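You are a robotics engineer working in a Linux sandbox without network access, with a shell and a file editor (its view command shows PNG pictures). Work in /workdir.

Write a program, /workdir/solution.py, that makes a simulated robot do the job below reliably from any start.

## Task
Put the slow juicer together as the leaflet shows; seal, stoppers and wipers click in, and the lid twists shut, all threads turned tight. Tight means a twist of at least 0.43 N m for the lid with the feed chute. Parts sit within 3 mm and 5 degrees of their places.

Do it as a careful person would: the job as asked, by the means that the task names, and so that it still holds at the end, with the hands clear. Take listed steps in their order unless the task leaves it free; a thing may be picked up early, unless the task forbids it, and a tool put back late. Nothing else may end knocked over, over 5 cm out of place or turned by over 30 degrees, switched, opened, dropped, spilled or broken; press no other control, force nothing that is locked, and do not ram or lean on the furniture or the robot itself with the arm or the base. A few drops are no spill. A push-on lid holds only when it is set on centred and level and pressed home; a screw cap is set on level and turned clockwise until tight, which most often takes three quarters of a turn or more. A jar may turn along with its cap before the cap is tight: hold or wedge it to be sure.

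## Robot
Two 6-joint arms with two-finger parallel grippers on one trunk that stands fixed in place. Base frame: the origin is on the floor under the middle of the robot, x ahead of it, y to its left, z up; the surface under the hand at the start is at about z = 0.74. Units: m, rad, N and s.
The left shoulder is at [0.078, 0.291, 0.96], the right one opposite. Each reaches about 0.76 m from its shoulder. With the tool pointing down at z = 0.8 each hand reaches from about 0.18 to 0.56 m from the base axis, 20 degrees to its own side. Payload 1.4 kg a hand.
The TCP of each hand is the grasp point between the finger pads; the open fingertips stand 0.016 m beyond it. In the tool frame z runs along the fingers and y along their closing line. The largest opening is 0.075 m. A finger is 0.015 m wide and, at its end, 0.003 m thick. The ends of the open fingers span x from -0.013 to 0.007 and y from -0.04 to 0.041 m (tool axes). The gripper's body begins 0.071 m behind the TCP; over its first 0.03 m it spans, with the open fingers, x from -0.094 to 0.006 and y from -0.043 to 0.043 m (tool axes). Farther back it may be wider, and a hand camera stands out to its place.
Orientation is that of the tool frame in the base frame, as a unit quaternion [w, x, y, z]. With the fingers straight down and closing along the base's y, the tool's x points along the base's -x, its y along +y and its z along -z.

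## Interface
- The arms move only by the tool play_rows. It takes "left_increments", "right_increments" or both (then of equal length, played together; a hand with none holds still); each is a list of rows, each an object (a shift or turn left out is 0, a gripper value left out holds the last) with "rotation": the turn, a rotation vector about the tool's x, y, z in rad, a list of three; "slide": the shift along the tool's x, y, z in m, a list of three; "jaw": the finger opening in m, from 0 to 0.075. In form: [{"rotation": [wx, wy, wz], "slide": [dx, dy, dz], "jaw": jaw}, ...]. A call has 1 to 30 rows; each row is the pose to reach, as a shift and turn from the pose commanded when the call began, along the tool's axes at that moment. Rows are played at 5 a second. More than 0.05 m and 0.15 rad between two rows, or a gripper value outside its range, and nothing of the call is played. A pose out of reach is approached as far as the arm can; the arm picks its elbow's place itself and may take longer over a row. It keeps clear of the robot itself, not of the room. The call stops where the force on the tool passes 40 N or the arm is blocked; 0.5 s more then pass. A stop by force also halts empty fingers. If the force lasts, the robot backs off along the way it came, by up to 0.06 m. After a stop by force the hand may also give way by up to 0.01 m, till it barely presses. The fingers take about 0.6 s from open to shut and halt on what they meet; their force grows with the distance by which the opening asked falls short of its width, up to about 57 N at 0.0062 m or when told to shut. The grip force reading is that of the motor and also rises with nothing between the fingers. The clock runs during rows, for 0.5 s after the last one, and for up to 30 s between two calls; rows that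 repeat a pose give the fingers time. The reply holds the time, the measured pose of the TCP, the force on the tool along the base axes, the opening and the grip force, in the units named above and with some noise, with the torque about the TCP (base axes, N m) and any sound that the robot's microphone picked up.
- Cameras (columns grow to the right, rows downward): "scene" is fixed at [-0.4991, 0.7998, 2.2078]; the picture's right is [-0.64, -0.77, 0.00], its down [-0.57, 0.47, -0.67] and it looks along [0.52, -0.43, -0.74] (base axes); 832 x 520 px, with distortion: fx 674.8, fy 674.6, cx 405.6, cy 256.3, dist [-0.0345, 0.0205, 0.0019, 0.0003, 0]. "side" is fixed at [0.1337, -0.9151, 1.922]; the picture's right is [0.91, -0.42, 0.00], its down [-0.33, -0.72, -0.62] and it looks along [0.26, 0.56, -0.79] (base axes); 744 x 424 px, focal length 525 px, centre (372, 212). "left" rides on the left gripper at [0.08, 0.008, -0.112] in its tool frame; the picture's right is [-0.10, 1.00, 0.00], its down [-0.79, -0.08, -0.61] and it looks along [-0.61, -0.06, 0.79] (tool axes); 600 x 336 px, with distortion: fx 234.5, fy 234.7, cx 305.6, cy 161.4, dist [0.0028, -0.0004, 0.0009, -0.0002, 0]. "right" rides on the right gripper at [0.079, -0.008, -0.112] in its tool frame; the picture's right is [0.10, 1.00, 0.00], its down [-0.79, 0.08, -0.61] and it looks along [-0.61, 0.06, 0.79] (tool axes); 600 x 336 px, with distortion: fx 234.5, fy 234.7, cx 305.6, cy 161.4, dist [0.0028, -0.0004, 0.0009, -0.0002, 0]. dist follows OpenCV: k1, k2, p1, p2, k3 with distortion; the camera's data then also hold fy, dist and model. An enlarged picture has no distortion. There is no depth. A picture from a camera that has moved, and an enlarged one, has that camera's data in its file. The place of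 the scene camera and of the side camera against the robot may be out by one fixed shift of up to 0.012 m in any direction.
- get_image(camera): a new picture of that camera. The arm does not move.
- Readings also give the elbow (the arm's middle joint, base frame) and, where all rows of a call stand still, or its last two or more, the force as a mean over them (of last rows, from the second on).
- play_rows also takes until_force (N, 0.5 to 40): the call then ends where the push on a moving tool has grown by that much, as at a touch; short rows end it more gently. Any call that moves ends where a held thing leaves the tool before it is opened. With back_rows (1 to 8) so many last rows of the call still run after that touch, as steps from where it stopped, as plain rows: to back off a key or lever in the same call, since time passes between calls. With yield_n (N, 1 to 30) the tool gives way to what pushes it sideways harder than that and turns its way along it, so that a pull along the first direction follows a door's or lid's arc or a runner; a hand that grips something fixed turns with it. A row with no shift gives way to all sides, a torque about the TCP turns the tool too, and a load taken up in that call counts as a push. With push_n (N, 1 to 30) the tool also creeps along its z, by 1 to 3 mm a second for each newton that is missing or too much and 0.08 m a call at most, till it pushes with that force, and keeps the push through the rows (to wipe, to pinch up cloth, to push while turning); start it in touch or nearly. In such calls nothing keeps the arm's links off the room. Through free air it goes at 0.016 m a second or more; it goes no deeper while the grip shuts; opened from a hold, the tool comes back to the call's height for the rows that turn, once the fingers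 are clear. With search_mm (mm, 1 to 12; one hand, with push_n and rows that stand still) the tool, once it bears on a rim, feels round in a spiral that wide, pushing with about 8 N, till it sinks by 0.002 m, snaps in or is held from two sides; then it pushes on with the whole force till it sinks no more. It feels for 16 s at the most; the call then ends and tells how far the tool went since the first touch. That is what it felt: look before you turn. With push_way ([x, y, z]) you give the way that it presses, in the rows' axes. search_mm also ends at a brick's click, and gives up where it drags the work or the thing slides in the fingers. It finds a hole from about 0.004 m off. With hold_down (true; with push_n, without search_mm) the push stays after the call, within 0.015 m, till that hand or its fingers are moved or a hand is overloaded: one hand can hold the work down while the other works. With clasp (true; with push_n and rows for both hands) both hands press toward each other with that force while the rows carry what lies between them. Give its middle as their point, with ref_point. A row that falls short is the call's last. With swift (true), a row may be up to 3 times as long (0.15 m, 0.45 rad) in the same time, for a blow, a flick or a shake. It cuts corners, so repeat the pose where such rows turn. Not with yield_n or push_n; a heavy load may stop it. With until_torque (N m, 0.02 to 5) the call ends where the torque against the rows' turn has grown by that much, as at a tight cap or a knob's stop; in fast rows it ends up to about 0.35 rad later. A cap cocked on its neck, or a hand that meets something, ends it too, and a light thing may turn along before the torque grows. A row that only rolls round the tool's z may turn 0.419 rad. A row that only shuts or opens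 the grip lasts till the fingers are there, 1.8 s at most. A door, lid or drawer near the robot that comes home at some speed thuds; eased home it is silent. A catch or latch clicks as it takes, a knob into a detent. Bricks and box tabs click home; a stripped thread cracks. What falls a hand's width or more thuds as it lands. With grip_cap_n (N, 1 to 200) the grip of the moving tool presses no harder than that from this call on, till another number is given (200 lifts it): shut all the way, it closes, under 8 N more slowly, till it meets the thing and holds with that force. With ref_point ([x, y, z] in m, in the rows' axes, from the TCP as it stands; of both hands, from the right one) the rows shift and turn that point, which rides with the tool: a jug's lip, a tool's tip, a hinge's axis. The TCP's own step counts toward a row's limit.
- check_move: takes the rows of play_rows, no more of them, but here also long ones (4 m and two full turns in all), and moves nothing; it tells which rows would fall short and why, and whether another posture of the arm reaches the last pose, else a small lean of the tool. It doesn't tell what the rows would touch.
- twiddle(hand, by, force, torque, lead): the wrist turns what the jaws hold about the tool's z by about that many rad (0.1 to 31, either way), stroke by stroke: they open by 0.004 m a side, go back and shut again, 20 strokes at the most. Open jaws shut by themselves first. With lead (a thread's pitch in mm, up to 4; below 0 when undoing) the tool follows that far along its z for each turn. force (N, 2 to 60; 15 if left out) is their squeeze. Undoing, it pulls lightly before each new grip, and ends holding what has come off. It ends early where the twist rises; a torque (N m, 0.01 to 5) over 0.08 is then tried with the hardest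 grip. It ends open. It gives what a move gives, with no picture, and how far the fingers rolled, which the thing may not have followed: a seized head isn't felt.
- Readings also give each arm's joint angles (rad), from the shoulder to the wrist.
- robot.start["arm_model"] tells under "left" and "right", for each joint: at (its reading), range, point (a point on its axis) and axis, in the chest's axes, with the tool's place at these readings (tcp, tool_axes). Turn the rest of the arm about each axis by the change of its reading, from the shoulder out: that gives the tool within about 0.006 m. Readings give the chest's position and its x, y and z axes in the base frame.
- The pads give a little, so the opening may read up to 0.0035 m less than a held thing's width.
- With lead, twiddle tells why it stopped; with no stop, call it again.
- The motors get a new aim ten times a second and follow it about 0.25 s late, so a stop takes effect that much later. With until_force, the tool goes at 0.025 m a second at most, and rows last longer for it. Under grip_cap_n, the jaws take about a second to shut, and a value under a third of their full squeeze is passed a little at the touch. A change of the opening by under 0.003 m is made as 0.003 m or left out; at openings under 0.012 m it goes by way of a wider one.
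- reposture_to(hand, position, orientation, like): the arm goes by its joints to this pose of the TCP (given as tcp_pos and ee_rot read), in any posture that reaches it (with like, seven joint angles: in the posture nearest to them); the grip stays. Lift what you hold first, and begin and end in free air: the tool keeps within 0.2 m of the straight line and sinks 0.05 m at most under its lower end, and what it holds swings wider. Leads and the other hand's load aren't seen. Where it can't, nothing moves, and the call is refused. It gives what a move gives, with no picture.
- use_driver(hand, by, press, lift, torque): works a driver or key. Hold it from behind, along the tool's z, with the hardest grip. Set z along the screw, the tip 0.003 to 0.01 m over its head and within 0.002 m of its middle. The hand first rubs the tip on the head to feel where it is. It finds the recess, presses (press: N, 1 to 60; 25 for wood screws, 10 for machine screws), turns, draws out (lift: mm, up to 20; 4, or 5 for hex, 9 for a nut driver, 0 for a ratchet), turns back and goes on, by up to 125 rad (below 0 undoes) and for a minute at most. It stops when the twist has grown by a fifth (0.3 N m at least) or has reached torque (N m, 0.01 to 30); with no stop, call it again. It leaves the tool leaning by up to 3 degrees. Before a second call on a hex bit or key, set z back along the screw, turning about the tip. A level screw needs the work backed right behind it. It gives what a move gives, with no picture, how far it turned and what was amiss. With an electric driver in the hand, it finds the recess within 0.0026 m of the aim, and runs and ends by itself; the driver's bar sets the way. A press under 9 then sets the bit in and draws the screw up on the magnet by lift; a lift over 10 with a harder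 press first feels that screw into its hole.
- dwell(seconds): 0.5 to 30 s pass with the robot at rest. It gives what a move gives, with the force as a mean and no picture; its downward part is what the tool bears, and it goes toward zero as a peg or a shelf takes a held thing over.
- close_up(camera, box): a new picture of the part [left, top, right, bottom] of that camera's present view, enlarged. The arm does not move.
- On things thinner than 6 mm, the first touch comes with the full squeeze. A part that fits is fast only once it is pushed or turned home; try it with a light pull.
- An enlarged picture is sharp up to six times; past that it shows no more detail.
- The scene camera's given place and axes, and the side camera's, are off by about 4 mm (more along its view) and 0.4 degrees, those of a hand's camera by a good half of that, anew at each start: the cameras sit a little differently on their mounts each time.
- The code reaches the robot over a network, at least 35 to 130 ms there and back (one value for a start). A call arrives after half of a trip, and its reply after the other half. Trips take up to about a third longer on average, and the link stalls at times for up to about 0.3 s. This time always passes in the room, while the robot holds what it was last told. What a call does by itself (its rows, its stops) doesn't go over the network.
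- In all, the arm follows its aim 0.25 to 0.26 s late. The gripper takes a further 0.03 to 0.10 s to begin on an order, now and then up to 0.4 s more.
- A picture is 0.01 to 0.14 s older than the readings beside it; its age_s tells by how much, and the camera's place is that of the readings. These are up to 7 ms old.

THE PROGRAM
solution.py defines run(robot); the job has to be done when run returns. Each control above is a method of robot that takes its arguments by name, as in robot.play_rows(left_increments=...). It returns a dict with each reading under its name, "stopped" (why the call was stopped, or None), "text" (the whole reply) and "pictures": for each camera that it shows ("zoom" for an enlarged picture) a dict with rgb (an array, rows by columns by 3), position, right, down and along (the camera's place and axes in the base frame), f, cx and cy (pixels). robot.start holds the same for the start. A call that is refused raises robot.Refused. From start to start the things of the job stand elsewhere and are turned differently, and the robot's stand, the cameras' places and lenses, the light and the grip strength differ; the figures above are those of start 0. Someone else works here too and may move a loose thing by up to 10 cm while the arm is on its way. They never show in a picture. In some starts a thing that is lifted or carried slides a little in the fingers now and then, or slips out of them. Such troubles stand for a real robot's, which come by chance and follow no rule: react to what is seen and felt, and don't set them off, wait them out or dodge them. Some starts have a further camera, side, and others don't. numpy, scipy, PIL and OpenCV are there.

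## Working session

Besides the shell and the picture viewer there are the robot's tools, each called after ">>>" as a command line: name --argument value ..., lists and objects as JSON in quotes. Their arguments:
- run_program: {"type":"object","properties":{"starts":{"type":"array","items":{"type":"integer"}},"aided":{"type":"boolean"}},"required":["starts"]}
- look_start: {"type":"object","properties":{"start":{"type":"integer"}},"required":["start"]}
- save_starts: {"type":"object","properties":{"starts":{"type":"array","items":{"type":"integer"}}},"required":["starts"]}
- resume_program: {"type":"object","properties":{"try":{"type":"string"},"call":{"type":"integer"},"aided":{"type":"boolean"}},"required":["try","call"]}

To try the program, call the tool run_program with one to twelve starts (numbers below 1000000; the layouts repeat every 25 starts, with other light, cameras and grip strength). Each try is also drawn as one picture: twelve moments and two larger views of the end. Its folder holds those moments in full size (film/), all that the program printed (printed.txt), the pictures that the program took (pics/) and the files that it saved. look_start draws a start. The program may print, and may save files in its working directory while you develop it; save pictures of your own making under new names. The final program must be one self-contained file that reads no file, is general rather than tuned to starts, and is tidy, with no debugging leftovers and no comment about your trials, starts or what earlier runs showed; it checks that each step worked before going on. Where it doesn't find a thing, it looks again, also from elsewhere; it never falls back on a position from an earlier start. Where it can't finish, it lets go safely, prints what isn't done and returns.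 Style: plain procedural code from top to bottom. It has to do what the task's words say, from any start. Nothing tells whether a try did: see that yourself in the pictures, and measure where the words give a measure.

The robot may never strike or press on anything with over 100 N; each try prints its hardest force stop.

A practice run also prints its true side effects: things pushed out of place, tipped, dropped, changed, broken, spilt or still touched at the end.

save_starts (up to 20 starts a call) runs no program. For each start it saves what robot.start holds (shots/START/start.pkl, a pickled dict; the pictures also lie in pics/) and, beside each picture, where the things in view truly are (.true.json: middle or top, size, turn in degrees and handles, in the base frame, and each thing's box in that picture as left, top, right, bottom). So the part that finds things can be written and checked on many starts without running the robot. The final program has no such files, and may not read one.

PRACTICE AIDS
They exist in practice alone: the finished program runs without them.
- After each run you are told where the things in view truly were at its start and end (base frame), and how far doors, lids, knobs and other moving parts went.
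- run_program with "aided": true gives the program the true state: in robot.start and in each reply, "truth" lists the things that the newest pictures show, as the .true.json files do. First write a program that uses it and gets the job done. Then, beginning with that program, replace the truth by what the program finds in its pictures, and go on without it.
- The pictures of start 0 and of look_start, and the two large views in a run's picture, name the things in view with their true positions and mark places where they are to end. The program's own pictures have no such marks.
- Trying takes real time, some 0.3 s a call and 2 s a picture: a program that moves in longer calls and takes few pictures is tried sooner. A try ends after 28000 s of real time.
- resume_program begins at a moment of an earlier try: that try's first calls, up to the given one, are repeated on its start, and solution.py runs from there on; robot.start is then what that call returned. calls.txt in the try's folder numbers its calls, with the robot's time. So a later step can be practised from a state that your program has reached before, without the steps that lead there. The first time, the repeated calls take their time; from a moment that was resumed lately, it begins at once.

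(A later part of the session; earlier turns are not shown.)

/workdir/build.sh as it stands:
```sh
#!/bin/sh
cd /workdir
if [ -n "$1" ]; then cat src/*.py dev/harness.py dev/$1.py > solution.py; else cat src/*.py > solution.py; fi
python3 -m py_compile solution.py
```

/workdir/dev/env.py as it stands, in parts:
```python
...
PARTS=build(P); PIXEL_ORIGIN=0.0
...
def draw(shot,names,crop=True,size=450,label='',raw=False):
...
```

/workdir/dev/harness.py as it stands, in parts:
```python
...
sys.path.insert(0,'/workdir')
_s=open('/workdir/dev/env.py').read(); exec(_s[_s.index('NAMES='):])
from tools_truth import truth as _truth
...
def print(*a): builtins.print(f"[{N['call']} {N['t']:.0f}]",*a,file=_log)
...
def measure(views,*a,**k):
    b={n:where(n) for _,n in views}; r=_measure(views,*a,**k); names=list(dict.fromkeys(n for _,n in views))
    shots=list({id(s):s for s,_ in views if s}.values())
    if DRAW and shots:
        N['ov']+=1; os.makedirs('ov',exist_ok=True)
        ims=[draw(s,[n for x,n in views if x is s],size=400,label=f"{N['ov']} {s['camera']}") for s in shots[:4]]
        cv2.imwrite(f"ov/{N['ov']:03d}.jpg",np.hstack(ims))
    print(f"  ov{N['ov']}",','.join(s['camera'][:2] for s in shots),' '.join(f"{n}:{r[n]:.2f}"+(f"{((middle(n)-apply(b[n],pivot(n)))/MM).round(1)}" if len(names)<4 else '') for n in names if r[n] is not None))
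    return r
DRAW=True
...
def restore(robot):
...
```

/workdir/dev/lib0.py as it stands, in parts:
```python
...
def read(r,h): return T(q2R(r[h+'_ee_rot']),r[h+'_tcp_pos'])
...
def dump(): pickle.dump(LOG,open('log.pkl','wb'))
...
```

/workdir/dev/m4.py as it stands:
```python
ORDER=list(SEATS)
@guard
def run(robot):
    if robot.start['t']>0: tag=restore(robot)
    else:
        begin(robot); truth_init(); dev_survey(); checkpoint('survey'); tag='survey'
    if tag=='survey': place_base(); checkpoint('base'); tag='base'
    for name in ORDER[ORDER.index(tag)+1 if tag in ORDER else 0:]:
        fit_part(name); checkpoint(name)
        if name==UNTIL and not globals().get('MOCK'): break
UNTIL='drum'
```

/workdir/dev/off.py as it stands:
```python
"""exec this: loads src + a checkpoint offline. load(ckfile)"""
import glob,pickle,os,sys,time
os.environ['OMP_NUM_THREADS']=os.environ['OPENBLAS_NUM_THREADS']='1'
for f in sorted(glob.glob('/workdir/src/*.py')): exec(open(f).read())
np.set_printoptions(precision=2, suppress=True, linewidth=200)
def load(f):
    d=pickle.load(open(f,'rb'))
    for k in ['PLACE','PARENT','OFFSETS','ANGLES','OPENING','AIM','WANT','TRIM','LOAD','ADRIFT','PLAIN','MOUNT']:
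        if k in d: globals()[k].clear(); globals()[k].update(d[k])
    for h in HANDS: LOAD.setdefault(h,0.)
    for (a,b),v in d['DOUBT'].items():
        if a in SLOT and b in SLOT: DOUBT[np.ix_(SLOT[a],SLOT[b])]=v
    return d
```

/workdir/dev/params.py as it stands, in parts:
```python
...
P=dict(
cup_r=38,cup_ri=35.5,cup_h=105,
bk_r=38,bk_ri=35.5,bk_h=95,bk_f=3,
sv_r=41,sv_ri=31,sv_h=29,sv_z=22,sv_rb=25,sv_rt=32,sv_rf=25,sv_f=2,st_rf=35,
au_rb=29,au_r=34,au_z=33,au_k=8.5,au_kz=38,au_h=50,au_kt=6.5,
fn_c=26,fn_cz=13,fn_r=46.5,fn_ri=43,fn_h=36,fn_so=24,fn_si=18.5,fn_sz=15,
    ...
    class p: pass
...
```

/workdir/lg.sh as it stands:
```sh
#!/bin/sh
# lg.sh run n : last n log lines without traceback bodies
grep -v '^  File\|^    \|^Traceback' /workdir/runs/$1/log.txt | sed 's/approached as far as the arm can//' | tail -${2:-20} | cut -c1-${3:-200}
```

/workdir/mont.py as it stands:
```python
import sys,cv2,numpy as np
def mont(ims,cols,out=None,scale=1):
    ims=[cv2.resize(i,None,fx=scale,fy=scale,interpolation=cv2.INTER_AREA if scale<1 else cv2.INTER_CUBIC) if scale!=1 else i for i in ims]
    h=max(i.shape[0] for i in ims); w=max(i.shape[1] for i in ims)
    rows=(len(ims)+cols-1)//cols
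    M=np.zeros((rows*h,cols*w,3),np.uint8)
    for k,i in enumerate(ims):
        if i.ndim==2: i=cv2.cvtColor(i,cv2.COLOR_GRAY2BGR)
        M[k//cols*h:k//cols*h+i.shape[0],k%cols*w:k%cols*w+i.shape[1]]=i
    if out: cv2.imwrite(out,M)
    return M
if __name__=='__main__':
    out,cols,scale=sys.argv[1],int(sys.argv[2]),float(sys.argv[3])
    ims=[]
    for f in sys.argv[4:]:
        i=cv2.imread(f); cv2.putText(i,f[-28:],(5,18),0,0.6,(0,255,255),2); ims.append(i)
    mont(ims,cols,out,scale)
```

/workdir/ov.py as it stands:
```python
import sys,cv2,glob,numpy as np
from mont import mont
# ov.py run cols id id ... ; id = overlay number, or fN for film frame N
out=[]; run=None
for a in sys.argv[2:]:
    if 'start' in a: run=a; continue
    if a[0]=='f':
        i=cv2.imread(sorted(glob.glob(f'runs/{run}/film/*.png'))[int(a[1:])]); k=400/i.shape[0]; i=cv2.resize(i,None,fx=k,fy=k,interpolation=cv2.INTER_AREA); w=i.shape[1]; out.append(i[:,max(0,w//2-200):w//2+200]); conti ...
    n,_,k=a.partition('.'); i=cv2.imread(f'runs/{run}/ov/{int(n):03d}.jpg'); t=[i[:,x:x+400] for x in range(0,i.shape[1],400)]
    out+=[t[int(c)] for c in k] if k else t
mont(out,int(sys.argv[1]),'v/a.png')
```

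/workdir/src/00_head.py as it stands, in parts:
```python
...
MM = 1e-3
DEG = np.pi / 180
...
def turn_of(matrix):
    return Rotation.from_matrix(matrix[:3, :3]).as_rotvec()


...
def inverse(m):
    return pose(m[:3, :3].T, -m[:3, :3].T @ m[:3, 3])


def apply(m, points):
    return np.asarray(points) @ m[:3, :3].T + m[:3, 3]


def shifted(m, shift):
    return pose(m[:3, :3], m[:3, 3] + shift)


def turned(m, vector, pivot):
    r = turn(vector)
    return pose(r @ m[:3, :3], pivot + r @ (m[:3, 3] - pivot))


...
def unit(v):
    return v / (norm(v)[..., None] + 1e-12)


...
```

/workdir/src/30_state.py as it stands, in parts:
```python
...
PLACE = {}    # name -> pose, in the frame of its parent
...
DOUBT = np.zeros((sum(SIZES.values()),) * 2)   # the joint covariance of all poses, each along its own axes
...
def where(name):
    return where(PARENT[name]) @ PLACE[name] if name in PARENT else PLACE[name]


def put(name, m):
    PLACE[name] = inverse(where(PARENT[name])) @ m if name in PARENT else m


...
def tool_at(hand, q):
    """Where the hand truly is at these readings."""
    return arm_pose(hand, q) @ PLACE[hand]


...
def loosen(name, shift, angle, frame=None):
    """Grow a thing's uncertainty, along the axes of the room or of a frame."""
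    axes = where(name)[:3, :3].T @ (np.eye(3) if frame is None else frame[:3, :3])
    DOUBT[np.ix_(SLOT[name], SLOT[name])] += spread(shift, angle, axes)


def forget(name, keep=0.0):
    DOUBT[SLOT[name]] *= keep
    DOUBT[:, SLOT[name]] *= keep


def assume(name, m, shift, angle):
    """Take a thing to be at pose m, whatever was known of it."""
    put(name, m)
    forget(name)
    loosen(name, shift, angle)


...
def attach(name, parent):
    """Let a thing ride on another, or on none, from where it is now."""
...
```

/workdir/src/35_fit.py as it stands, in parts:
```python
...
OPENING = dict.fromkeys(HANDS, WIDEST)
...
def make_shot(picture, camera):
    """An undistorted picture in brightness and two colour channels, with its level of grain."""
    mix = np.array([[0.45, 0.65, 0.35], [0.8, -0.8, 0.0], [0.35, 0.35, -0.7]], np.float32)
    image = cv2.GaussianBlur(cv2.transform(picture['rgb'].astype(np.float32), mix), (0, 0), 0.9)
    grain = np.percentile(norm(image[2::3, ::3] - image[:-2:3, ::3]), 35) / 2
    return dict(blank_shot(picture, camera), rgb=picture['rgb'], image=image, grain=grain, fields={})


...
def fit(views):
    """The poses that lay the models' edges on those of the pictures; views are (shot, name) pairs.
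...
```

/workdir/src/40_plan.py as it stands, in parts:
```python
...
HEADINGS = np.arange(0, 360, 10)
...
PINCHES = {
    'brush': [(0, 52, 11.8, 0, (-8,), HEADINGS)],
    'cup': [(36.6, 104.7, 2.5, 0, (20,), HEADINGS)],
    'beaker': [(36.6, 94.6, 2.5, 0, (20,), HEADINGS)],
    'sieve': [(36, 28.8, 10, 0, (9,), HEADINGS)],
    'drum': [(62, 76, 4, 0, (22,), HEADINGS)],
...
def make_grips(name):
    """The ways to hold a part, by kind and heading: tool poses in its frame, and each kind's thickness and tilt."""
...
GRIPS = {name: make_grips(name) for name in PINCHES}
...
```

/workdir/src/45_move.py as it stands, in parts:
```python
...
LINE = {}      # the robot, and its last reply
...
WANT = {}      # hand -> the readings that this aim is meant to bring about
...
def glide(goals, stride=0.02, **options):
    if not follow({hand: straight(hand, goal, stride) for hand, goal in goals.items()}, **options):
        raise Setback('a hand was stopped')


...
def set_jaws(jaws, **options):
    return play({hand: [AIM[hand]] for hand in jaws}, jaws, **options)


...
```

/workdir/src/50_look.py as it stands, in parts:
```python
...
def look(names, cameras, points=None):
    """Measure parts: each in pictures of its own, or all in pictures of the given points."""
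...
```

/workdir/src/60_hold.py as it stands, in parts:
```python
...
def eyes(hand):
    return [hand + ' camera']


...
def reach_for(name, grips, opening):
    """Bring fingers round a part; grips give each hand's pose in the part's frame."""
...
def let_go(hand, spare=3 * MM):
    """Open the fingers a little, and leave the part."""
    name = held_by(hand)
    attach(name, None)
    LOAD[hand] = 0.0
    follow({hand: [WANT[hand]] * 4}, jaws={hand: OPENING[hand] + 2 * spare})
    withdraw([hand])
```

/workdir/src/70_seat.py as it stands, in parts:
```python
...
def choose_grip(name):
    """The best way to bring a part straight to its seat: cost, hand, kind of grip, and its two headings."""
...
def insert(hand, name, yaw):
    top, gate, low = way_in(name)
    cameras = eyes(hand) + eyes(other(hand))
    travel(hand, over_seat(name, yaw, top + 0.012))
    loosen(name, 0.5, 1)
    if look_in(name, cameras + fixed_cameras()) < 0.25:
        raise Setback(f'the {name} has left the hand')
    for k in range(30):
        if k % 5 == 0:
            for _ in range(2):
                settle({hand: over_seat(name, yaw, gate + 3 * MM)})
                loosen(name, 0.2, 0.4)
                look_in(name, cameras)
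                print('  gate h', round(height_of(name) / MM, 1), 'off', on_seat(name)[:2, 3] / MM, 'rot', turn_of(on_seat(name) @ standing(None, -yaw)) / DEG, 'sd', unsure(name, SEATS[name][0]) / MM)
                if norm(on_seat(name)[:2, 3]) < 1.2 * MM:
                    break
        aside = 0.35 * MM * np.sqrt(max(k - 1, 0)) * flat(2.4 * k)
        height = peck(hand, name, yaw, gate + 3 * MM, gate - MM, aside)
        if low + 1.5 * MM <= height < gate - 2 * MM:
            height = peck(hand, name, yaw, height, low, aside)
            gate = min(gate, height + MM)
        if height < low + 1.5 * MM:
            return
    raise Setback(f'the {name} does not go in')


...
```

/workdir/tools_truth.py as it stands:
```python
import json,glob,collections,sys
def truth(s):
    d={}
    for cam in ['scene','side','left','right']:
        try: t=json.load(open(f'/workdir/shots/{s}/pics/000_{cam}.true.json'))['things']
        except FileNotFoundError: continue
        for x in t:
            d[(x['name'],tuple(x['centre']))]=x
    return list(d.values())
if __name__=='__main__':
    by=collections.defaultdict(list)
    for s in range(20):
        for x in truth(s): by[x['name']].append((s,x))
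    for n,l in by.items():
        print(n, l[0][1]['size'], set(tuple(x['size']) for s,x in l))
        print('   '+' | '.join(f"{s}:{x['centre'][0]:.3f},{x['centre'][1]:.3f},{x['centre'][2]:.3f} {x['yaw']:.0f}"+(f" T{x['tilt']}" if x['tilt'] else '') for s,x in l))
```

```bash
cd /workdir && grep -v '^  File\|^    [a-z~^]\|^Traceback' runs/022_start1/log.txt | cut -c1-150 | head -120
```

```text
[74 85] RESTORED base 84.6 84.6 [array([0.3, 0.2, 0.2]), array([-0.1,  0. , -0.1])]
[74 85] PART brush right tilt -40.0 cost 1.1712674076318306
[83 99]   ov17 ri brush:0.44[ 0.   0.1 -1.4]
[84 102]     settle right [-0.01 -0.14  0.2  -0.18 -0.02  0.23] [-0.5  0.1 -0.1]
[85 102]   ov18 ri brush:0.45[-0.1 -0.   0.3]
[85 102] above 2.1943959601703105
[86 104]     settle right [-0.05 -0.09 -0.29  0.19  0.06  0.11] [ 1.5 -0.8  0.9]
[87 104]   ov19 ri brush:0.41[-0. -0. -0.]
[87 104] above 3.4065958996659775
[88 107]     settle right [-0.07  0.26 -0.21  0.01 -0.18 -0.16] [ 1.   0.  -0.3]
[89 107]   ov20 ri brush:0.39[ 0.  -0.   0.1]
[89 107] above 2.844772909440181
[90 111]     settle right [ 0.09  0.05 -0.24  0.24 -0.05  0.14] [0.6 0.2 0.5]
[90 111] at 0.7122638989433175
[91 112] width 11.8 10.399999999999999
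[93 114]   ov21 ri brush:0.48[ 0.9 -0.4 -2.1]
[100 121]   ov22 ri,le,sc,si brush:0.52[-3.1 -0.9  4.3] base:0.73[-0.1 -0.4 -0.6]
[101 125]     settle right [ 0.01  0.23 -0.21  0.03  0.14  0.07] [ 0.7  0.  -0.8]
[103 125]   ov23 ri,le brush:0.48[-0.   0.8  0.2] base:0.55[ 0.  -0.1 -0. ]
[103 125]   gate h 33.8 off [-1.54 -1.06] rot [-0.42  0.74 -1.27] sd 0.42693365834270125
[104 128]     settle right [-0.17 -0.04 -0.08 -0.1  -0.05  0.08] [ 1.5 -0.1  0.3]
[106 128]   ov24 ri,le brush:0.53[ 0.5 -0.3 -0.2] base:0.58[ 0. -0.  0.]
[106 128]   gate h 32.6 off [ 1.04 -0.96] rot [ 0.12 -0.34 -0.35] sd 0.4431480506956206
[107 132]   peck [0. 0.] h 26.1 off [ 1.9  -0.25] rot [ 0.32 -0.67  0.03]
[108 136]   peck [0. 0.] h 1.3 off [ 1.15 -1.15] rot [-0.65 -0.47 -0.07]
[112 139]   ov25 ri,le brush:0.46[-0.8 -1.4 -1.1] base:0.59[-0. -0. -0.]
[112 139] SET brush [ 1.08 -0.89  0.17] [ 0.22  0.85 -1.68]
[115 147] CHECKPOINT brush call 115
[115 147] PART cup right tilt 10.0 cost 0.1827682539570452
[121 152]   ov26 ri cup:0.76[-0. -0. -0.]
[122 156]     settle right [ 0.06  0.02 -0.18 -0.06  0.14  0.19] [ 1.2 -0.2  0.7]
[123 156]   ov27 ri cup:0.76[0. 0. 0.]
[123 156] above 1.609455981371011
[124 159]     settle right [ 0.07  0.11 -0.08  0.2  -0.05 -0.  ] [-0.4  0.7 -0.4]
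[124 159] at 0.9274424798324664
[125 160] width 2.5 3.5999999999999996
[127 162]   ov28 ri cup:0.76[ 2.1 -1.   0.5]
[134 168]   ov29 ri,le,sc,si cup:0.68[ 0.8 -1.2 -0.2] base:0.73[-0.   0.1  0. ]
[135 172]     settle right [-0.01 -0.11  0.18 -0.41 -0.19  0.02] [ 0.5  0.8 -0.2]
[137 172]   ov30 ri,le cup:0.66[-0.5  0.1 -0.8] base:0.57[ 0. -0.  0.]
[137 172]   gate h 6.5 off [ 0.94 -1.59] rot [-0.27 -0.6  -0.92] sd 0.19515310361700525
[138 175]     settle right [-0.05 -0.06  0.    0.11 -0.22 -0.03] [-0.5  0.1  0.2]
[140 175]   ov31 ri,le cup:0.71[-0.4  0.  -0.1] base:0.57[ 0. -0.  0.]
[140 175]   gate h 6.1 off [-0.02  0.03] rot [ 0.   -0.14  0.96] sd 0.18511486409871564
[141 178]   peck [0. 0.] h 1.8 off [ 1.02 -1.61] rot [-0.19 -0.15  0.05]
[142 181]   peck [-0.  0.] h 1.8 off [ 0.71 -1.09] rot [-0.01  0.02  0.05]
[143 184]   peck [ 0.03 -0.35] h 1.9 off [ 1.61 -1.77] rot [-0.28 -0.28 -0.07]
[144 186]   peck [0.3  0.39] h 1.4 off [ 0.5  -0.69] rot [-0.01  0.04 -0.17]
[148 190]   ov32 ri,le cup:0.72[0.2 0.7 0.6] base:0.58[-0. -0.  0.]
[148 190] SET cup [ 0.13 -0.34  1.94] [ 0.15 -0.38 -0.  ]
[151 194] CHECKPOINT cup call 151
[151 194] PART beaker right tilt 14.999999999999998 cost 0.21414883882589245
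[157 202]   ov33 ri beaker:0.57[ 0.  0. -0.]
[158 206]     settle right [-0.04  0.08 -0.3  -0.06  0.05 -0.02] [2.  0.1 0.9]
[159 206]   ov34 ri beaker:0.57[ 0.  0. -0.]
[159 206] above 1.9041202408121924
[160 209]     settle right [ 0.08  0.06  0.08 -0.12 -0.08 -0.14] [-0.3  0.5 -0.6]
[160 209] at 0.7513045925284326
[161 210] width 2.5 2.9
[163 212]   ov35 ri beaker:0.50[ 1.1 -0.1  0.1]
[171 219]   ov36 ri,le,sc,si beaker:0.73[ 1.3 -2.5 -3.3] base:0.71[ 0.1 -0.   0.1]
[172 223]     settle right [ 0.1   0.15 -0.21 -0.03  0.21 -0.11] [ 0.3  0.9 -0.2]
[174 223]   ov37 ri,le beaker:0.69[ 0.4 -0.5 -0.2] base:0.49[ 0. -0. -0.]
[174 223]   gate h 7.1 off [ 0.43 -1.93] rot [-0.19 -0.03 -0.66] sd 0.15160238680075086
[175 226]     settle right [-0.04  0.2  -0.44  0.41  0.16 -0.26] [ 1.  -0.2  0.3]
[177 226]   ov38 ri,le beaker:0.68[-0.8  0.7  0.1] base:0.49[ 0.  0. -0.]
[177 226]   gate h 6.5 off [-1.64 -3.02] rot [-0.09  0.26  0.96] sd 0.14646261670096467
[178 230]   peck [0. 0.] h 1.5 off [ 2.62 -0.06] rot [ 0.09 -0.4   0.3 ]
[179 233]   peck [-0.  0.] h 1.6 off [ 2.19 -0.28] rot [-0.01 -0.31 -0.01]
[180 235]   peck [ 0.03 -0.35] h 1.9 off [ 1.45 -0.76] rot [ 0.   -0.3   0.05]
[181 238]   peck [0.3  0.39] h 2.2 off [ 1.98 -0.68] rot [-0.08 -0.38  0.16]
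[182 241]   peck [-0.6  -0.11] h 1.7 off [ 0.42 -1.19] rot [ 0.12 -0.07  0.05]
[183 244]     settle right [ 0.03  0.18 -0.38  0.19  0.17  0.13] [0.5 0.7 0.3]
[185 244]   ov39 ri,le beaker:0.70[-0.4  0.2  0.1] base:0.51[-0.  0. -0.]
[185 244]   gate h 6.5 off [ 0.47 -2.01] rot [-0.2  -0.23 -0.06] sd 0.15336385624031917
[186 247]     settle right [-0.1  -0.12 -0.13  0.22 -0.01 -0.05] [ 0.7 -0.4  1.4]
[188 247]   ov40 ri,le beaker:0.70[ 0.1 -0.4 -0.1] base:0.51[-0. -0. -0.]
[188 247]   gate h 5.1 off [-0.71 -1.68] rot [-0.07 -0.04  0.06] sd 0.14194449514021065
[189 250]   peck [ 0.59 -0.38] h 1.8 off [ 2.36 -0.73] rot [-0.14 -0.42  0.31]
[190 253]   peck [-0.2   0.76] h 2.1 off [ 1.77 -1.28] rot [-0.09 -0.52 -0.02]
[191 256]   peck [-0.39 -0.76] h 1.8 off [ 0.32 -0.37] rot [-0.11  0.06  0.06]
[192 259]   peck [0.87 0.32] h 2.1 off [1.27 0.76] rot [ 0.09 -0.36  0.04]
[193 261]   peck [-0.92  0.38] h 2.2 off [-0.6  -0.46] rot [ 0.21 -0.13  0.03]
[194 264]     settle right [-0.01 -0.26  0.06 -0.14  0.19  0.02] [0.9 0.4 1.8]
[196 264]   ov41 ri,le beaker:0.69[ 0.2 -0.3 -0.4] base:0.47[-0. -0. -0.]
[196 264]   gate h 4.5 off [ 0.79 -2.13] rot [-0.42 -0.43  0.19] sd 0.15256991882973908
[197 267]     settle right [-0.06  0.04 -0.18  0.05  0.    0.11] [0.6 0.4 0.5]
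[199 267]   ov42 ri,le beaker:0.69[-0.2  0.1  0. ] base:0.51[-0.  0. -0.]
[199 267]   gate h 6.1 off [-0.17 -1.64] rot [-0.13 -0.18  0.17] sd 0.14117376728574543
[200 270]   peck [ 0.45 -0.95] h 1.5 off [ 1.93 -0.24] rot [-0.07 -0.24  0.08]
[201 273]   peck [0.33 1.06] h 4.8 off [-0.26  1.47] rot [ 0.19 -0.01 -0.04]
[202 276]   peck [-1.   -0.58] h 1.7 off [ 0.61 -1.29] rot [-0.03 -0.08  0.09]
[203 279]   peck [ 1.18 -0.26] h 1.8 off [1.75 0.2 ] rot [-0.15 -0.3   0.1 ]
[204 282]   peck [-0.73  1.03] h 1.9 off [ 0.16 -0.48] rot [ 0.12 -0.25  0.08]
[205 284]     settle right [ 0.08 -0.15  0.17  0.04  0.1   0.15] [-0.8 -0.5  0.3]
[207 284]   ov43 ri,le beaker:0.69[ 0.  -0.2 -0.4] base:0.50[0. 0. 0.]
[207 284]   gate h 6.1 off [-0.76 -0.15] rot [ 0.01 -0.05  0.08] sd 0.15205499951347512
[208 288]   peck [-0.17 -1.3 ] h 1.8 off [2.35 0.01] rot [ 0.31 -0.34  0.1 ]
[209 290]   peck [1.04 0.87] h 1.6 off [ 1.89 -0.28] rot [-0.03 -0.46  0.14]
[210 293]   peck [-1.4   0.06] h 1.6 off [-0.11 -1.24] rot [0.19 0.01 0.03]
[211 296]   peck [ 1.02 -1.02] h 1.7 off [2.95 0.31] rot [-0.1  -0.36  0.15]
[212 299]   peck [-0.07  1.48] h 2.1 off [ 1.01 -0.06] rot [ 0.03 -0.55 -0.18]
[213 302]     settle right [-0.04 -0.2   0.13 -0.1  -0.16  0.04] [-0.1  0.1  1. ]
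[215 302]   ov44 ri,le beaker:0.67[ 0.4 -0.4 -0.1] base:0.50[-0. -0. -0.]
[215 302]   gate h 5.8 off [ 0.25 -0.55] rot [-0.11 -0.32  0.05] sd 0.1510053851395589
[216 305]   peck [-0.98 -1.17] h 1.6 off [ 2.07 -1.39] rot [ 0.1  -0.2   0.01]
[217 308]   peck [1.55 0.21] h 2.8 off [2.7  0.87] rot [-0.12 -0.5  -0.04]
[218 310]   peck [-1.32  0.91] h 1.6 off [ 1.53 -2.1 ] rot [-0.   -0.43 -0.13]
[219 313]   peck [ 0.36 -1.6 ] h 1.4 off [ 2.04 -1.18] rot [-0.12 -0.1   0.13]
[223 317]   ov45 ri,le beaker:0.74[-0.3  0.9  0.6] base:0.50[-0. -0. -0.]
[223 317] SET beaker [ 1.07 -1.91  1.96] [-0.61 -0.02  0.16]
[228 325] CHECKPOINT beaker call 228
[228 325] PART sieve right tilt 10.0 cost 0.46070839582326406
[234 334]   ov46 ri sieve:0.88[-0. -0.  0.]
[235 337]     settle right [ 0.07  0.22 -0.51  0.03 -0.02  0.02] [ 2.9 -0.5  0.8]
[236 337]   ov47 ri sieve:0.88[-0.  0.  0.]
[236 337] above 3.66774315072319
[237 340]     settle right [-0.02 -0.06 -0.01  0.27  0.14 -0.11] [-1.  -0.3  0.3]
[238 340]   ov48 ri sieve:0.87[ 0.4 -0.  -0. ]
[238 340] above 1.217950274962587
```

```bash
cd /workdir && ./lg.sh 022_start1 6 150; python3 ov.py 4 022_start1 21 25 32 45 48 49 f11
```

```text
[239 343]     settle right [ 0.1  -0.05  0.03  0.02  0.07  0.29] [-0.2  0.5  0.1]
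[239 343] at 0.5173711401417033
[240 344] width 10.0 6.1000000000000005
[242 346]   ov49 ri sieve:0.09[0. 0. 0.]
<run_path>.Setback: the sieve did not come up with the hand
[242 346] END real 246 cpu 15
```

View /workdir/v/a.png

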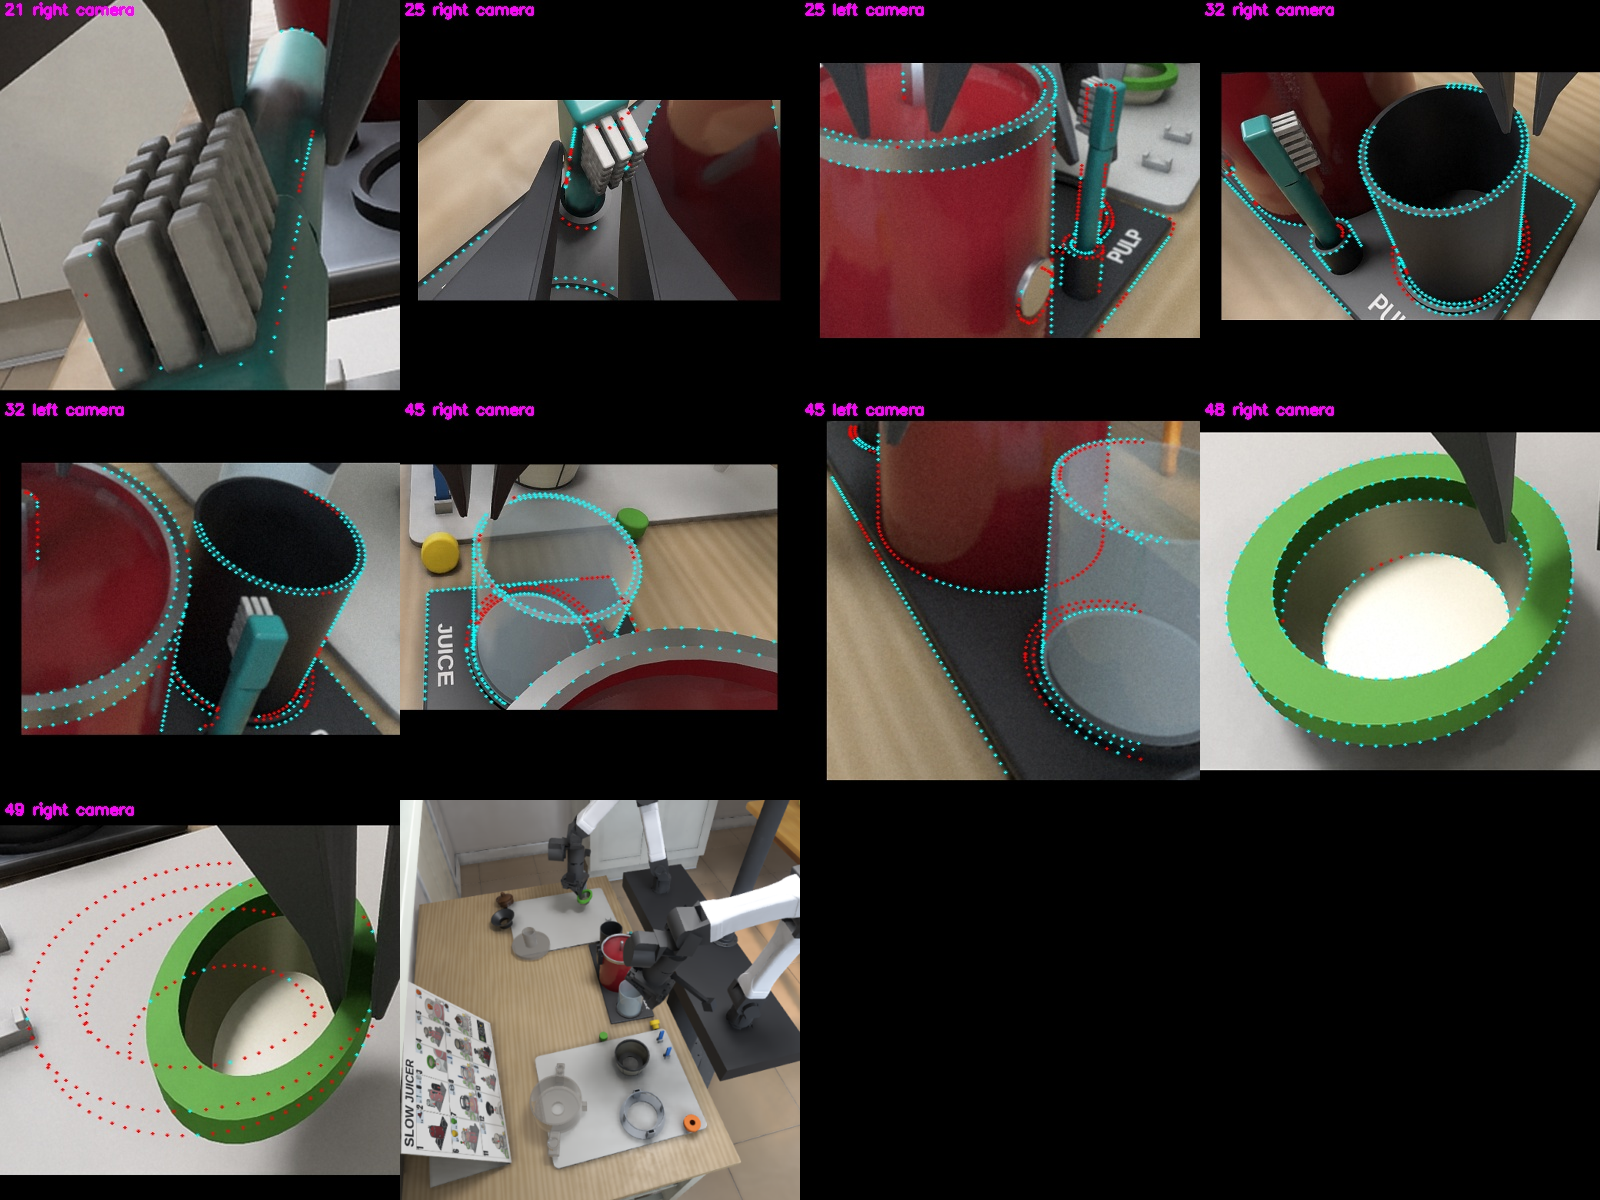

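```bash
cd /workdir && ls ck | grep 022; cat > /tmp/t.py <<'E'
exec(open('/workdir/dev/off.py').read()); 
for f in ['1_20.4_020','1_84.6_020']+[x[3:-4] for x in sorted(glob.glob('ck/*022.pkl'))]:
    load(f'/workdir/ck/{f}.pkl')
    print(f,[(n,(where(n)[:3,3]/MM).round(1).tolist()) for n in('base','cup','beaker','strainer')],turn_of(where('base'))/DEG)
from tools_truth import truth
print([(t['name'],t['size'],t['foot_top_z']) for t in truth(1)])
E
PYTHONPATH=. python3 /tmp/t.py
```

```text
1_146.7_022.pkl
1_193.8_022.pkl
1_325.0_022.pklTraceback (most recent call last):
  File "/tmp/t.py", line 1, in <module>
    exec(open('/workdir/dev/off.py').read());
    ~~~~^^^^^^^^^^^^^^^^^^^^^^^^^^^^^^^^^^^^
  File "<string>", line 4, in <module>
  File "<string>", line 8, in <module>
ModuleNotFoundError: No module named 'cv2'
```

```bash
cd /workdir && sed -i 's/^import glob,pickle,os,sys,time/import glob,pickle,os,sys,time; sys.path.insert(0,"\/workdir")/' dev/off.py && python3 /tmp/t.py
```

```text
1_20.4_020 [('base', [463.8, 15.4, 737.9]), ('cup', [428.2, -360.3, 747.4]), ('beaker', [391.9, -250.1, 747.8]), ('strainer', [364.7, 305.6, 748.1])] [ -0.13   0.3  -21.89]
1_84.6_020 [('base', [303.2, -10.6, 738.9]), ('cup', [428.1, -359.9, 747.4]), ('beaker', [391.8, -249.7, 747.8]), ('strainer', [364.4, 305.8, 748.1])] [  0.02   0.21 -92.61]
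1_146.7_022 [('base', [303.1, -11.2, 738.3]), ('cup', [427.8, -359.9, 747.4]), ('beaker', [391.6, -249.6, 747.8]), ('strainer', [364.3, 305.9, 748.1])] [ -0.01   0.05 -92.54]
1_193.8_022 [('base', [303.0, -11.1, 738.3]), ('cup', [297.1, -139.2, 749.9]), ('beaker', [391.6, -249.6, 747.8]), ('strainer', [364.2, 305.9, 748.1])] [  0.     0.13 -92.48]
1_325.0_022 [('base', [303.0, -11.2, 738.4]), ('cup', [297.2, -139.3, 750.0]), ('beaker', [306.5, 115.6, 750.3]), ('strainer', [364.2, 305.9, 748.1])] [ -0.02   0.13 -92.44]
[('juicer motor base', [0.35, 0.146, 0.175], [0.74, 0.915]), ('juice beaker', [0.076, 0.076, 0.095], [0.748, 0.843]), ('foam sieve', [0.082, 0.08, 0.029], [0.748, 0.777]), ('pulp cup', [0.076, 0.076, 0.105], [0.748, 0.853]), ('cleaning brush', [0.02, 0.012, 0.125], [0.754, 0.776]), ('juicing drum', [0.242, 0.14, 0.076], [0.748, 0.824]), ('wiper frame', [0.118, 0.118, 0.045], [0.748, 0.793]), ('steel strainer', [0.095, 0.095, 0.058], [0.748, 0.806]), ('auger', [0.07, 0.07, 0.05], [0.736, 0.806]), ('feed funnel', [0.093, 0.093, 0.036], [0.735, 0.79]), ('food pusher', [0.047, 0.047, 0.098], [0.748, 0.846]), ('shaft seal', [0.042, 0.04, 0.025], [0.748, 0.773]), ('juice stopper', [0.025, 0.025, 0.026], [0.74, 0.766]), ('pulp stopper', [0.03, 0.03, 0.026], [0.733, 0.774]), ('silicone wiper', [0.005, 0.012, 0.054], [0.748, 0.802]), ('silicone wiper', [0.005, 0.012, 0.054], [0.748, 0.802])]
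```

```bash
cd /workdir && python3 - <<'E'
def sub(f,a,b):
    s=open(f).read(); assert a in s,(f,a); open(f,'w').write(s.replace(a,b))
sub('src/40_plan.py',"'sieve': [(36, 28.8, 10, 0, (9,), HEADINGS)]","'sieve': [(36.6, 27.7, 11.6, 11, (19,), HEADINGS)]")
sub('src/70_seat.py',"loosen(name, 0.2, 0.4)\n","loosen(name, 0.15, 0.3)\n                loosen(hand, 0.4, 0.1)\n")
sub('dev/harness.py',"    if DRAW and shots:\n        N['ov']+=1;","""    if DRAW and shots:
        os.makedirs('views',exist_ok=True)
        pickle.dump(dict(where={n:where(n) for n in PLACE},support=r,shots=[dict(camera=s['camera'],f=s['f'],centre=s['centre'],size=s['size'],jpg=cv2.imencode('.jpg',s['rgb'][...,::-1],[1,97,cv2.IMWRITE_JPEG_SAMPLING_FACTOR,cv2.IMWRITE_JPEG_SAMPLING_FACTOR_444])[1],names=[n for x,n in views if x is s]) for s in shots],
            state={k:dict(globals()[k]) for k in('PLACE','PARENT','ANGLES','OPENING','OFFSETS')}),open(f"views/{N['ov']+1:03d}.pkl",'wb'))
        N['ov']+=1;""")
sub('dev/m4.py',"UNTIL='drum'","UNTIL='seal'")
E
cat > lg.sh <<'E'
#!/bin/sh
# lg.sh run n width [exclude-regex] : last n log lines without traceback bodies
grep -v '^  File\|^    \|^Traceback' /workdir/runs/$1/log.txt | grep -v "${4:-settle\|\] above\|\] at }" | sed 's/approached as far as the arm can//; s/  */ /g; s/\[ /[/g; s/ \]/]/g; s/\(\.[0-9][0-9]\)[0-9]*/\1/g' | tail -${2:-20} | cut -c1-${3:-200}
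E
./build.sh m4
```

```text
(no output)
```

>>> resume_program --try "022_start1" --call 228

```text
start 1: the program ran to its end; ended at 345 s after 14 calls; force stops 0; side effects: juicer sieve is still touched; picture: runs/023_start1/film.png
truly, at the start (base frame, m): juicer motor base middle [0.465, 0.019, 0.827], turned -22.0 degrees; juice beaker middle [0.392, -0.248, 0.795], turned -120.0 degrees; foam sieve middle [0.323, -0.373, 0.762], turned -89.0 degrees; pulp cup middle [0.428, -0.357, 0.8], turned -89.0 degrees; cleaning brush middle [0.255, -0.287, 0.765], turned 1.0 degrees; juicing drum middle [0.582, 0.387, 0.786], turned 74.0 degrees; wiper frame middle [0.38, 0.455, 0.77], turned -90.0 degrees; steel strainer middle [0.364, 0.305, 0.777], turned 100.0 degrees; auger middle [0.633, -0.508, 0.771], turned 25.0 degrees; feed funnel middle [0.647, -0.381, 0.763], turned 7.0 degrees; food pusher middle [0.313, -0.498, 0.797], turned 19.0 degrees; shaft seal middle [0.269, 0.509, 0.76], turned 106.0 degrees; juice stopper middle [0.416, 0.205, 0.753], turned -170.0 degrees; pulp stopper middle [0.252, 0.201, 0.754], turned 68.0 degrees; silicone wiper middle [0.257, 0.31, 0.775], turned -90.0 degrees; silicone wiper middle [0.257, 0.255, 0.775], turned -90.0 degrees
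truly, at the end (base frame, m): juicer motor base middle [0.305, -0.011, 0.827], turned -93.0 degrees; juice beaker middle [0.307, 0.117, 0.797], turned -50.0 degrees; foam sieve middle [0.321, -0.374, 0.806], turned -87.0 degrees; pulp cup middle [0.296, -0.138, 0.802], turned -46.0 degrees; cleaning brush middle [0.251, -0.085, 0.813], turned 157.0 degrees; juicing drum middle [0.582, 0.387, 0.786], turned 74.0 degrees; wiper frame middle [0.38, 0.455, 0.77], turned -90.0 degrees; steel strainer middle [0.364, 0.305, 0.777], turned 100.0 degrees; auger middle [0.632, -0.508, 0.771], turned 25.0 degrees; feed funnel middle [0.647, -0.381, 0.763], turned 7.0 degrees; food pusher middle [0.313, -0.499, 0.797], turned 19.0 degrees; shaft seal middle [0.269, 0.509, 0.76], turned 106.0 degrees; juice stopper middle [0.416, 0.205, 0.753], turned -170.0 degrees; pulp stopper middle [0.252, 0.201, 0.754], turned 68.0 degrees; silicone wiper middle [0.257, 0.31, 0.775], turned -90.0 degrees; silicone wiper middle [0.257, 0.255, 0.775], turned -90.0 degrees
FAILED <run_path>.Setback: the sieve did not come up with the hand
```

```bash
cd /workdir && ./lg.sh 023_start1 8 150; python3 ov.py 3 023_start1 47 48 49
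```

```text
[228 325] PART sieve right tilt 10.0 cost 0.81
[234 332] ov46 ri sieve:0.88[0. 0. -0.]
[236 335] ov47 ri sieve:0.87[-0. -0. 0.1]
[238 338] ov48 ri sieve:0.86[-0.1 0. 0.]
[240 343] width 11.6 7.6
[242 345] ov49 ri sieve:0.12[0. 0. 0.]
<run_path>.Setback: the sieve did not come up with the hand
[242 345] END real 231 cpu 4
```

View /workdir/v/a.png

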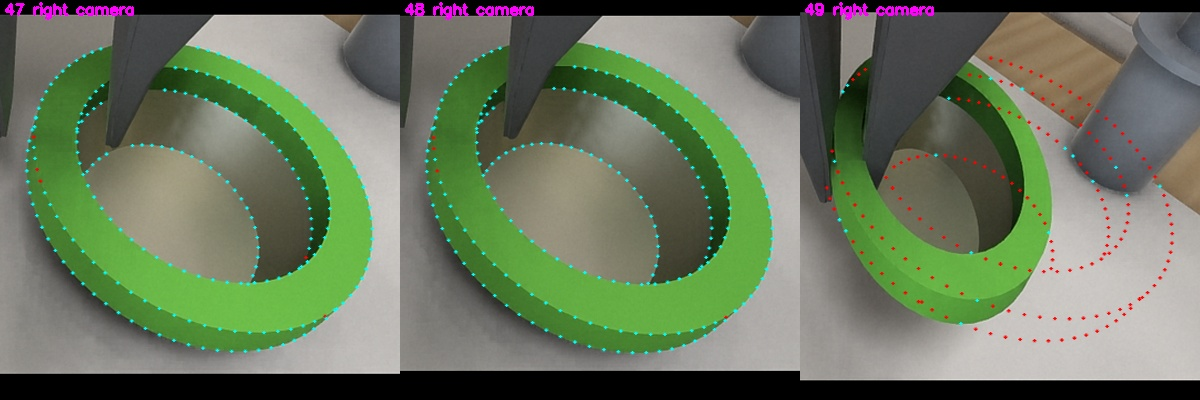

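```bash
cd /workdir && cat > dev/m5.py <<'E'
@guard
def run(robot):
    restore(robot); hand='right'; name='sieve'
    for slope,pinch in ((11,(36.6, 27.7, 11.6, 11, (19,), HEADINGS)),(0,(36, 28.8, 10, 0, (9,), HEADINGS))):
        PINCHES[name]=[pinch]; GRIPS[name]=make_grips(name)
        _,hand,kind,i,j=choose_grip(name)
        reach_for(name,{hand:GRIPS[name]['tool'][kind,i]},0.022)
        m0=where(name)
        for cap in (6,12,22):
            set_jaws({hand:0.0},grip_cap_n=cap); print('cap',cap,OPENING[hand]/MM,LINE['reply'][hand+'_gripper_force'])
            attach(name,hand); g=tool_at(hand,WANT[hand]); p0=PLACE[name]
            glide({hand:shifted(g,0.025*Z)},0.008,tremble=0.5); loosen(name,3,10); look([name],eyes(hand)); look([name],eyes(hand)); print('rot',turn_of(PLACE[name]@inverse(p0))/DEG,OPENING[hand]/MM)
            glide({hand:g},0.008,tremble=0.5)
        let_go(hand,0.006); assume(name,m0,(4,4,1),1); look([name],eyes(hand))
E
./build.sh m5
```

```text
(no output)
```

>>> resume_program --try "022_start1" --call 228

```text
start 1: the program ran to its end; ended at 390 s after 52 calls; force stops 0; side effects: none; picture: runs/024_start1/film.png
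truly, at the start (base frame, m): juicer motor base middle [0.465, 0.019, 0.827], turned -22.0 degrees; juice beaker middle [0.392, -0.248, 0.795], turned -120.0 degrees; foam sieve middle [0.323, -0.373, 0.762], turned -89.0 degrees; pulp cup middle [0.428, -0.357, 0.8], turned -89.0 degrees; cleaning brush middle [0.255, -0.287, 0.765], turned 1.0 degrees; juicing drum middle [0.582, 0.387, 0.786], turned 74.0 degrees; wiper frame middle [0.38, 0.455, 0.77], turned -90.0 degrees; steel strainer middle [0.364, 0.305, 0.777], turned 100.0 degrees; auger middle [0.633, -0.508, 0.771], turned 25.0 degrees; feed funnel middle [0.647, -0.381, 0.763], turned 7.0 degrees; food pusher middle [0.313, -0.498, 0.797], turned 19.0 degrees; shaft seal middle [0.269, 0.509, 0.76], turned 106.0 degrees; juice stopper middle [0.416, 0.205, 0.753], turned -170.0 degrees; pulp stopper middle [0.252, 0.201, 0.754], turned 68.0 degrees; silicone wiper middle [0.257, 0.31, 0.775], turned -90.0 degrees; silicone wiper middle [0.257, 0.255, 0.775], turned -90.0 degrees
truly, at the end (base frame, m): juicer motor base middle [0.305, -0.011, 0.827], turned -93.0 degrees; juice beaker middle [0.307, 0.117, 0.797], turned -50.0 degrees; foam sieve middle [0.325, -0.374, 0.762], turned -89.0 degrees; pulp cup middle [0.296, -0.138, 0.802], turned -46.0 degrees; cleaning brush middle [0.251, -0.085, 0.813], turned 157.0 degrees; juicing drum middle [0.582, 0.387, 0.786], turned 74.0 degrees; wiper frame middle [0.38, 0.455, 0.77], turned -90.0 degrees; steel strainer middle [0.364, 0.305, 0.777], turned 100.0 degrees; auger middle [0.632, -0.508, 0.771], turned 25.0 degrees; feed funnel middle [0.647, -0.381, 0.763], turned 7.0 degrees; food pusher middle [0.313, -0.499, 0.797], turned 19.0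 degrees; shaft seal middle [0.269, 0.509, 0.76], turned 106.0 degrees; juice stopper middle [0.416, 0.205, 0.753], turned -170.0 degrees; pulp stopper middle [0.252, 0.201, 0.754], turned 68.0 degrees; silicone wiper middle [0.257, 0.31, 0.775], turned -90.0 degrees; silicone wiper middle [0.257, 0.255, 0.775], turned -90.0 degrees
```

```bash
cd /workdir && ./lg.sh 024_start1 40 150
```

```text
[228 325] RESTORED beaker 325.0 325.0 [array([0. , 0.1, 0.3]), array([0., 0., 0.])]
[232 330] ov46 ri sieve:0.88[0. -0. 0.]
[234 333] ov47 ri sieve:0.86[-0. -0. 0.]
[236 336] ov48 ri sieve:0.87[-0. 0. -0.]
[238 342] cap 6 9.4 15.7
[240 343] ov49 ri sieve:0.31[11.1 0.8 -5.3]
[241 343] ov50 ri sieve:0.30[0. 0. 0.]
[241 343] rot [-3.94 -3.06 7.26] 9.4
[243 347] cap 12 9.4 8.9
[245 348] ov51 ri sieve:0.29[0. 0. 0.]
[246 348] ov52 ri sieve:0.31[1.4 0.8 -1.4]
[246 348] rot [5.09 0.35 -1.65] 9.4
[248 352] cap 22 8.3 17.4
[250 353] ov53 ri sieve:0.27[0. 0. 0.]
[251 353] ov54 ri sieve:0.26[0. 0. 0.]
[251 353] rot [0. 0. 0.] 7.9
[255 359] ov55 ri sieve:0.89[1.2 -1.8 0.2]
[259 366] ov56 ri sieve:0.88[-0. -0.5 -0.]
[261 369] ov57 ri sieve:0.88[0. 0. -0.]
[263 374] cap 6 8.6 42.3
[265 376] ov58 ri sieve:0.13[0. 0. 0.]
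[266 376] ov59 ri sieve:0.11[0. 0. 0.]
[266 376] rot [0. 0. 0.] 6.5
[268 378] cap 12 6.5 30.7
[270 380] ov60 ri sieve:0.23[0. 0. 0.]
[271 380] ov61 ri sieve:0.13[0. 0. 0.]
[271 380] rot [0. 0. 0.] 6.5
[273 383] cap 22 6.5 30.1
[275 385] ov62 ri sieve:0.21[0. 0. 0.]
[276 385] ov63 ri sieve:0.22[0. 0. 0.]
[276 385] rot [0. 0. 0.] 6.5
[280 390] ov64 ri sieve:0.89[1.4 1.7 -0.1]
[280 390] END real 67 cpu 5
```

```bash
cd /workdir && python3 ov.py 4 024_start1 50 52 54 58
```

```text
(no output)
```

View /workdir/v/a.png

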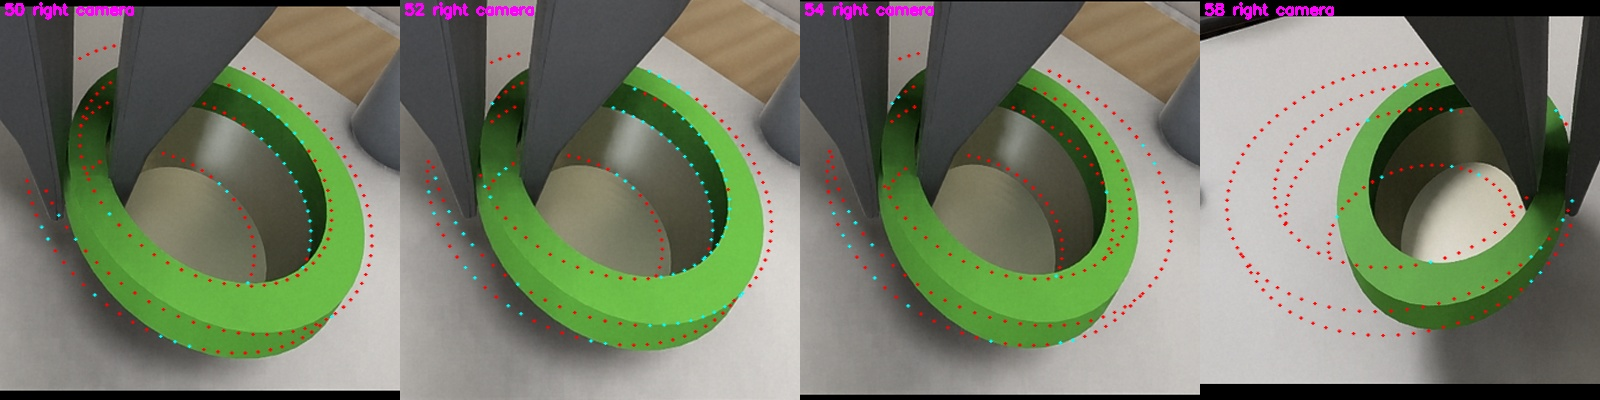

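```bash
cd /workdir && cat >> dev/off.py <<'E'
from mont import mont
_s=open('/workdir/dev/env.py').read(); exec(_s[_s.index('NAMES='):])
def view(f):
    """restore the state of a saved look; gives its shots"""
    d=pickle.load(open(f,'rb'))
    for k,v in d['state'].items(): globals()[k].clear(); globals()[k].update(v)
    out=[]
    for s in d['shots']:
        sh=make_shot(dict(rgb=cv2.imdecode(s['jpg'],1)[...,::-1].copy(),f=s['f'],cx=s['centre'][0],cy=s['centre'][1]),s['camera']); sh['names']=s['names']; out.append(sh)
    return out,d['support']
E
cat > /tmp/t.py <<'E'
exec(open('/workdir/dev/off.py').read()); ims=[]
for run,k in (('024',50),('024',54),('023',49),('024',58)):
    (sh,),_=view(f'runs/{run}_start1/views/{k:03d}.pkl'); DOUBT[:]=0
    H=where('right'); s=np.sign(PLACE['sieve'][1,3]); best=(0,None)
    g=GRIPS['sieve']; m0=PLACE['sieve'].copy()
    # level ring with its rim between the tips, then swung about the tool's x
    for a in range(-60,61,10):
        PLACE['sieve']=turned(m0,a*DEG*X,np.array([0,0,0.003])); forget('sieve'); loosen('sieve',4,6)
        r=fit([(sh,'sieve')]); 
        if r['support'][0]>best[0]: best=(r['support'][0],r['where']['sieve'])
    put('sieve',best[1]); T=inverse(PLACE['sieve'])
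    print(k,best[0],'open',OPENING['right']/MM,'tool z in sieve',T[:3,2],'y',T[:3,1])
    im=np.full((400,400,3),255,np.uint8); rad=unit(T[:3,3]*[1,1,0]); P=lambda r,z:(int((r/MM-10)*8),int(400-(z/MM+3)*8))
    cv2.polylines(im,[np.array([P(*p) for p in PARTS['sieve']['solids'][0]['rz']])],True,(0,150,0),2)
    for sd in(1,-1):
        pts=apply(T,[[0,sd*(OPENING['right']/2+y*MM),z*MM] for z,y in((13.8,-.3),(-12.9,.8),(-12.9,7.3),(13.8,2.7))])
        cv2.polylines(im,[np.array([P(p@rad,p[2]) for p in pts])],True,(0,0,0),1)
    ims+=[draw(sh,['sieve'],size=400),im]
mont(ims,4,'v/a.png')
E
python3 /tmp/t.py
```

```text
50 0.346569515521352 open 9.4 tool z in sieve [ 0.27 -0.15 -0.95] y [-0.68  0.67 -0.3 ]
54 0.35108197623585063 open 7.9 tool z in sieve [ 0.3  -0.25 -0.92] y [-0.66  0.64 -0.39]
49 0.2590087418670102 open 6.8 tool z in sieve [ 0.35 -0.43 -0.83] y [-0.56  0.61 -0.56]
58 0.25950456164054836 open 6.5 tool z in sieve [-0.19 -0.36 -0.91] y [-0.61 -0.69  0.4 ]
```

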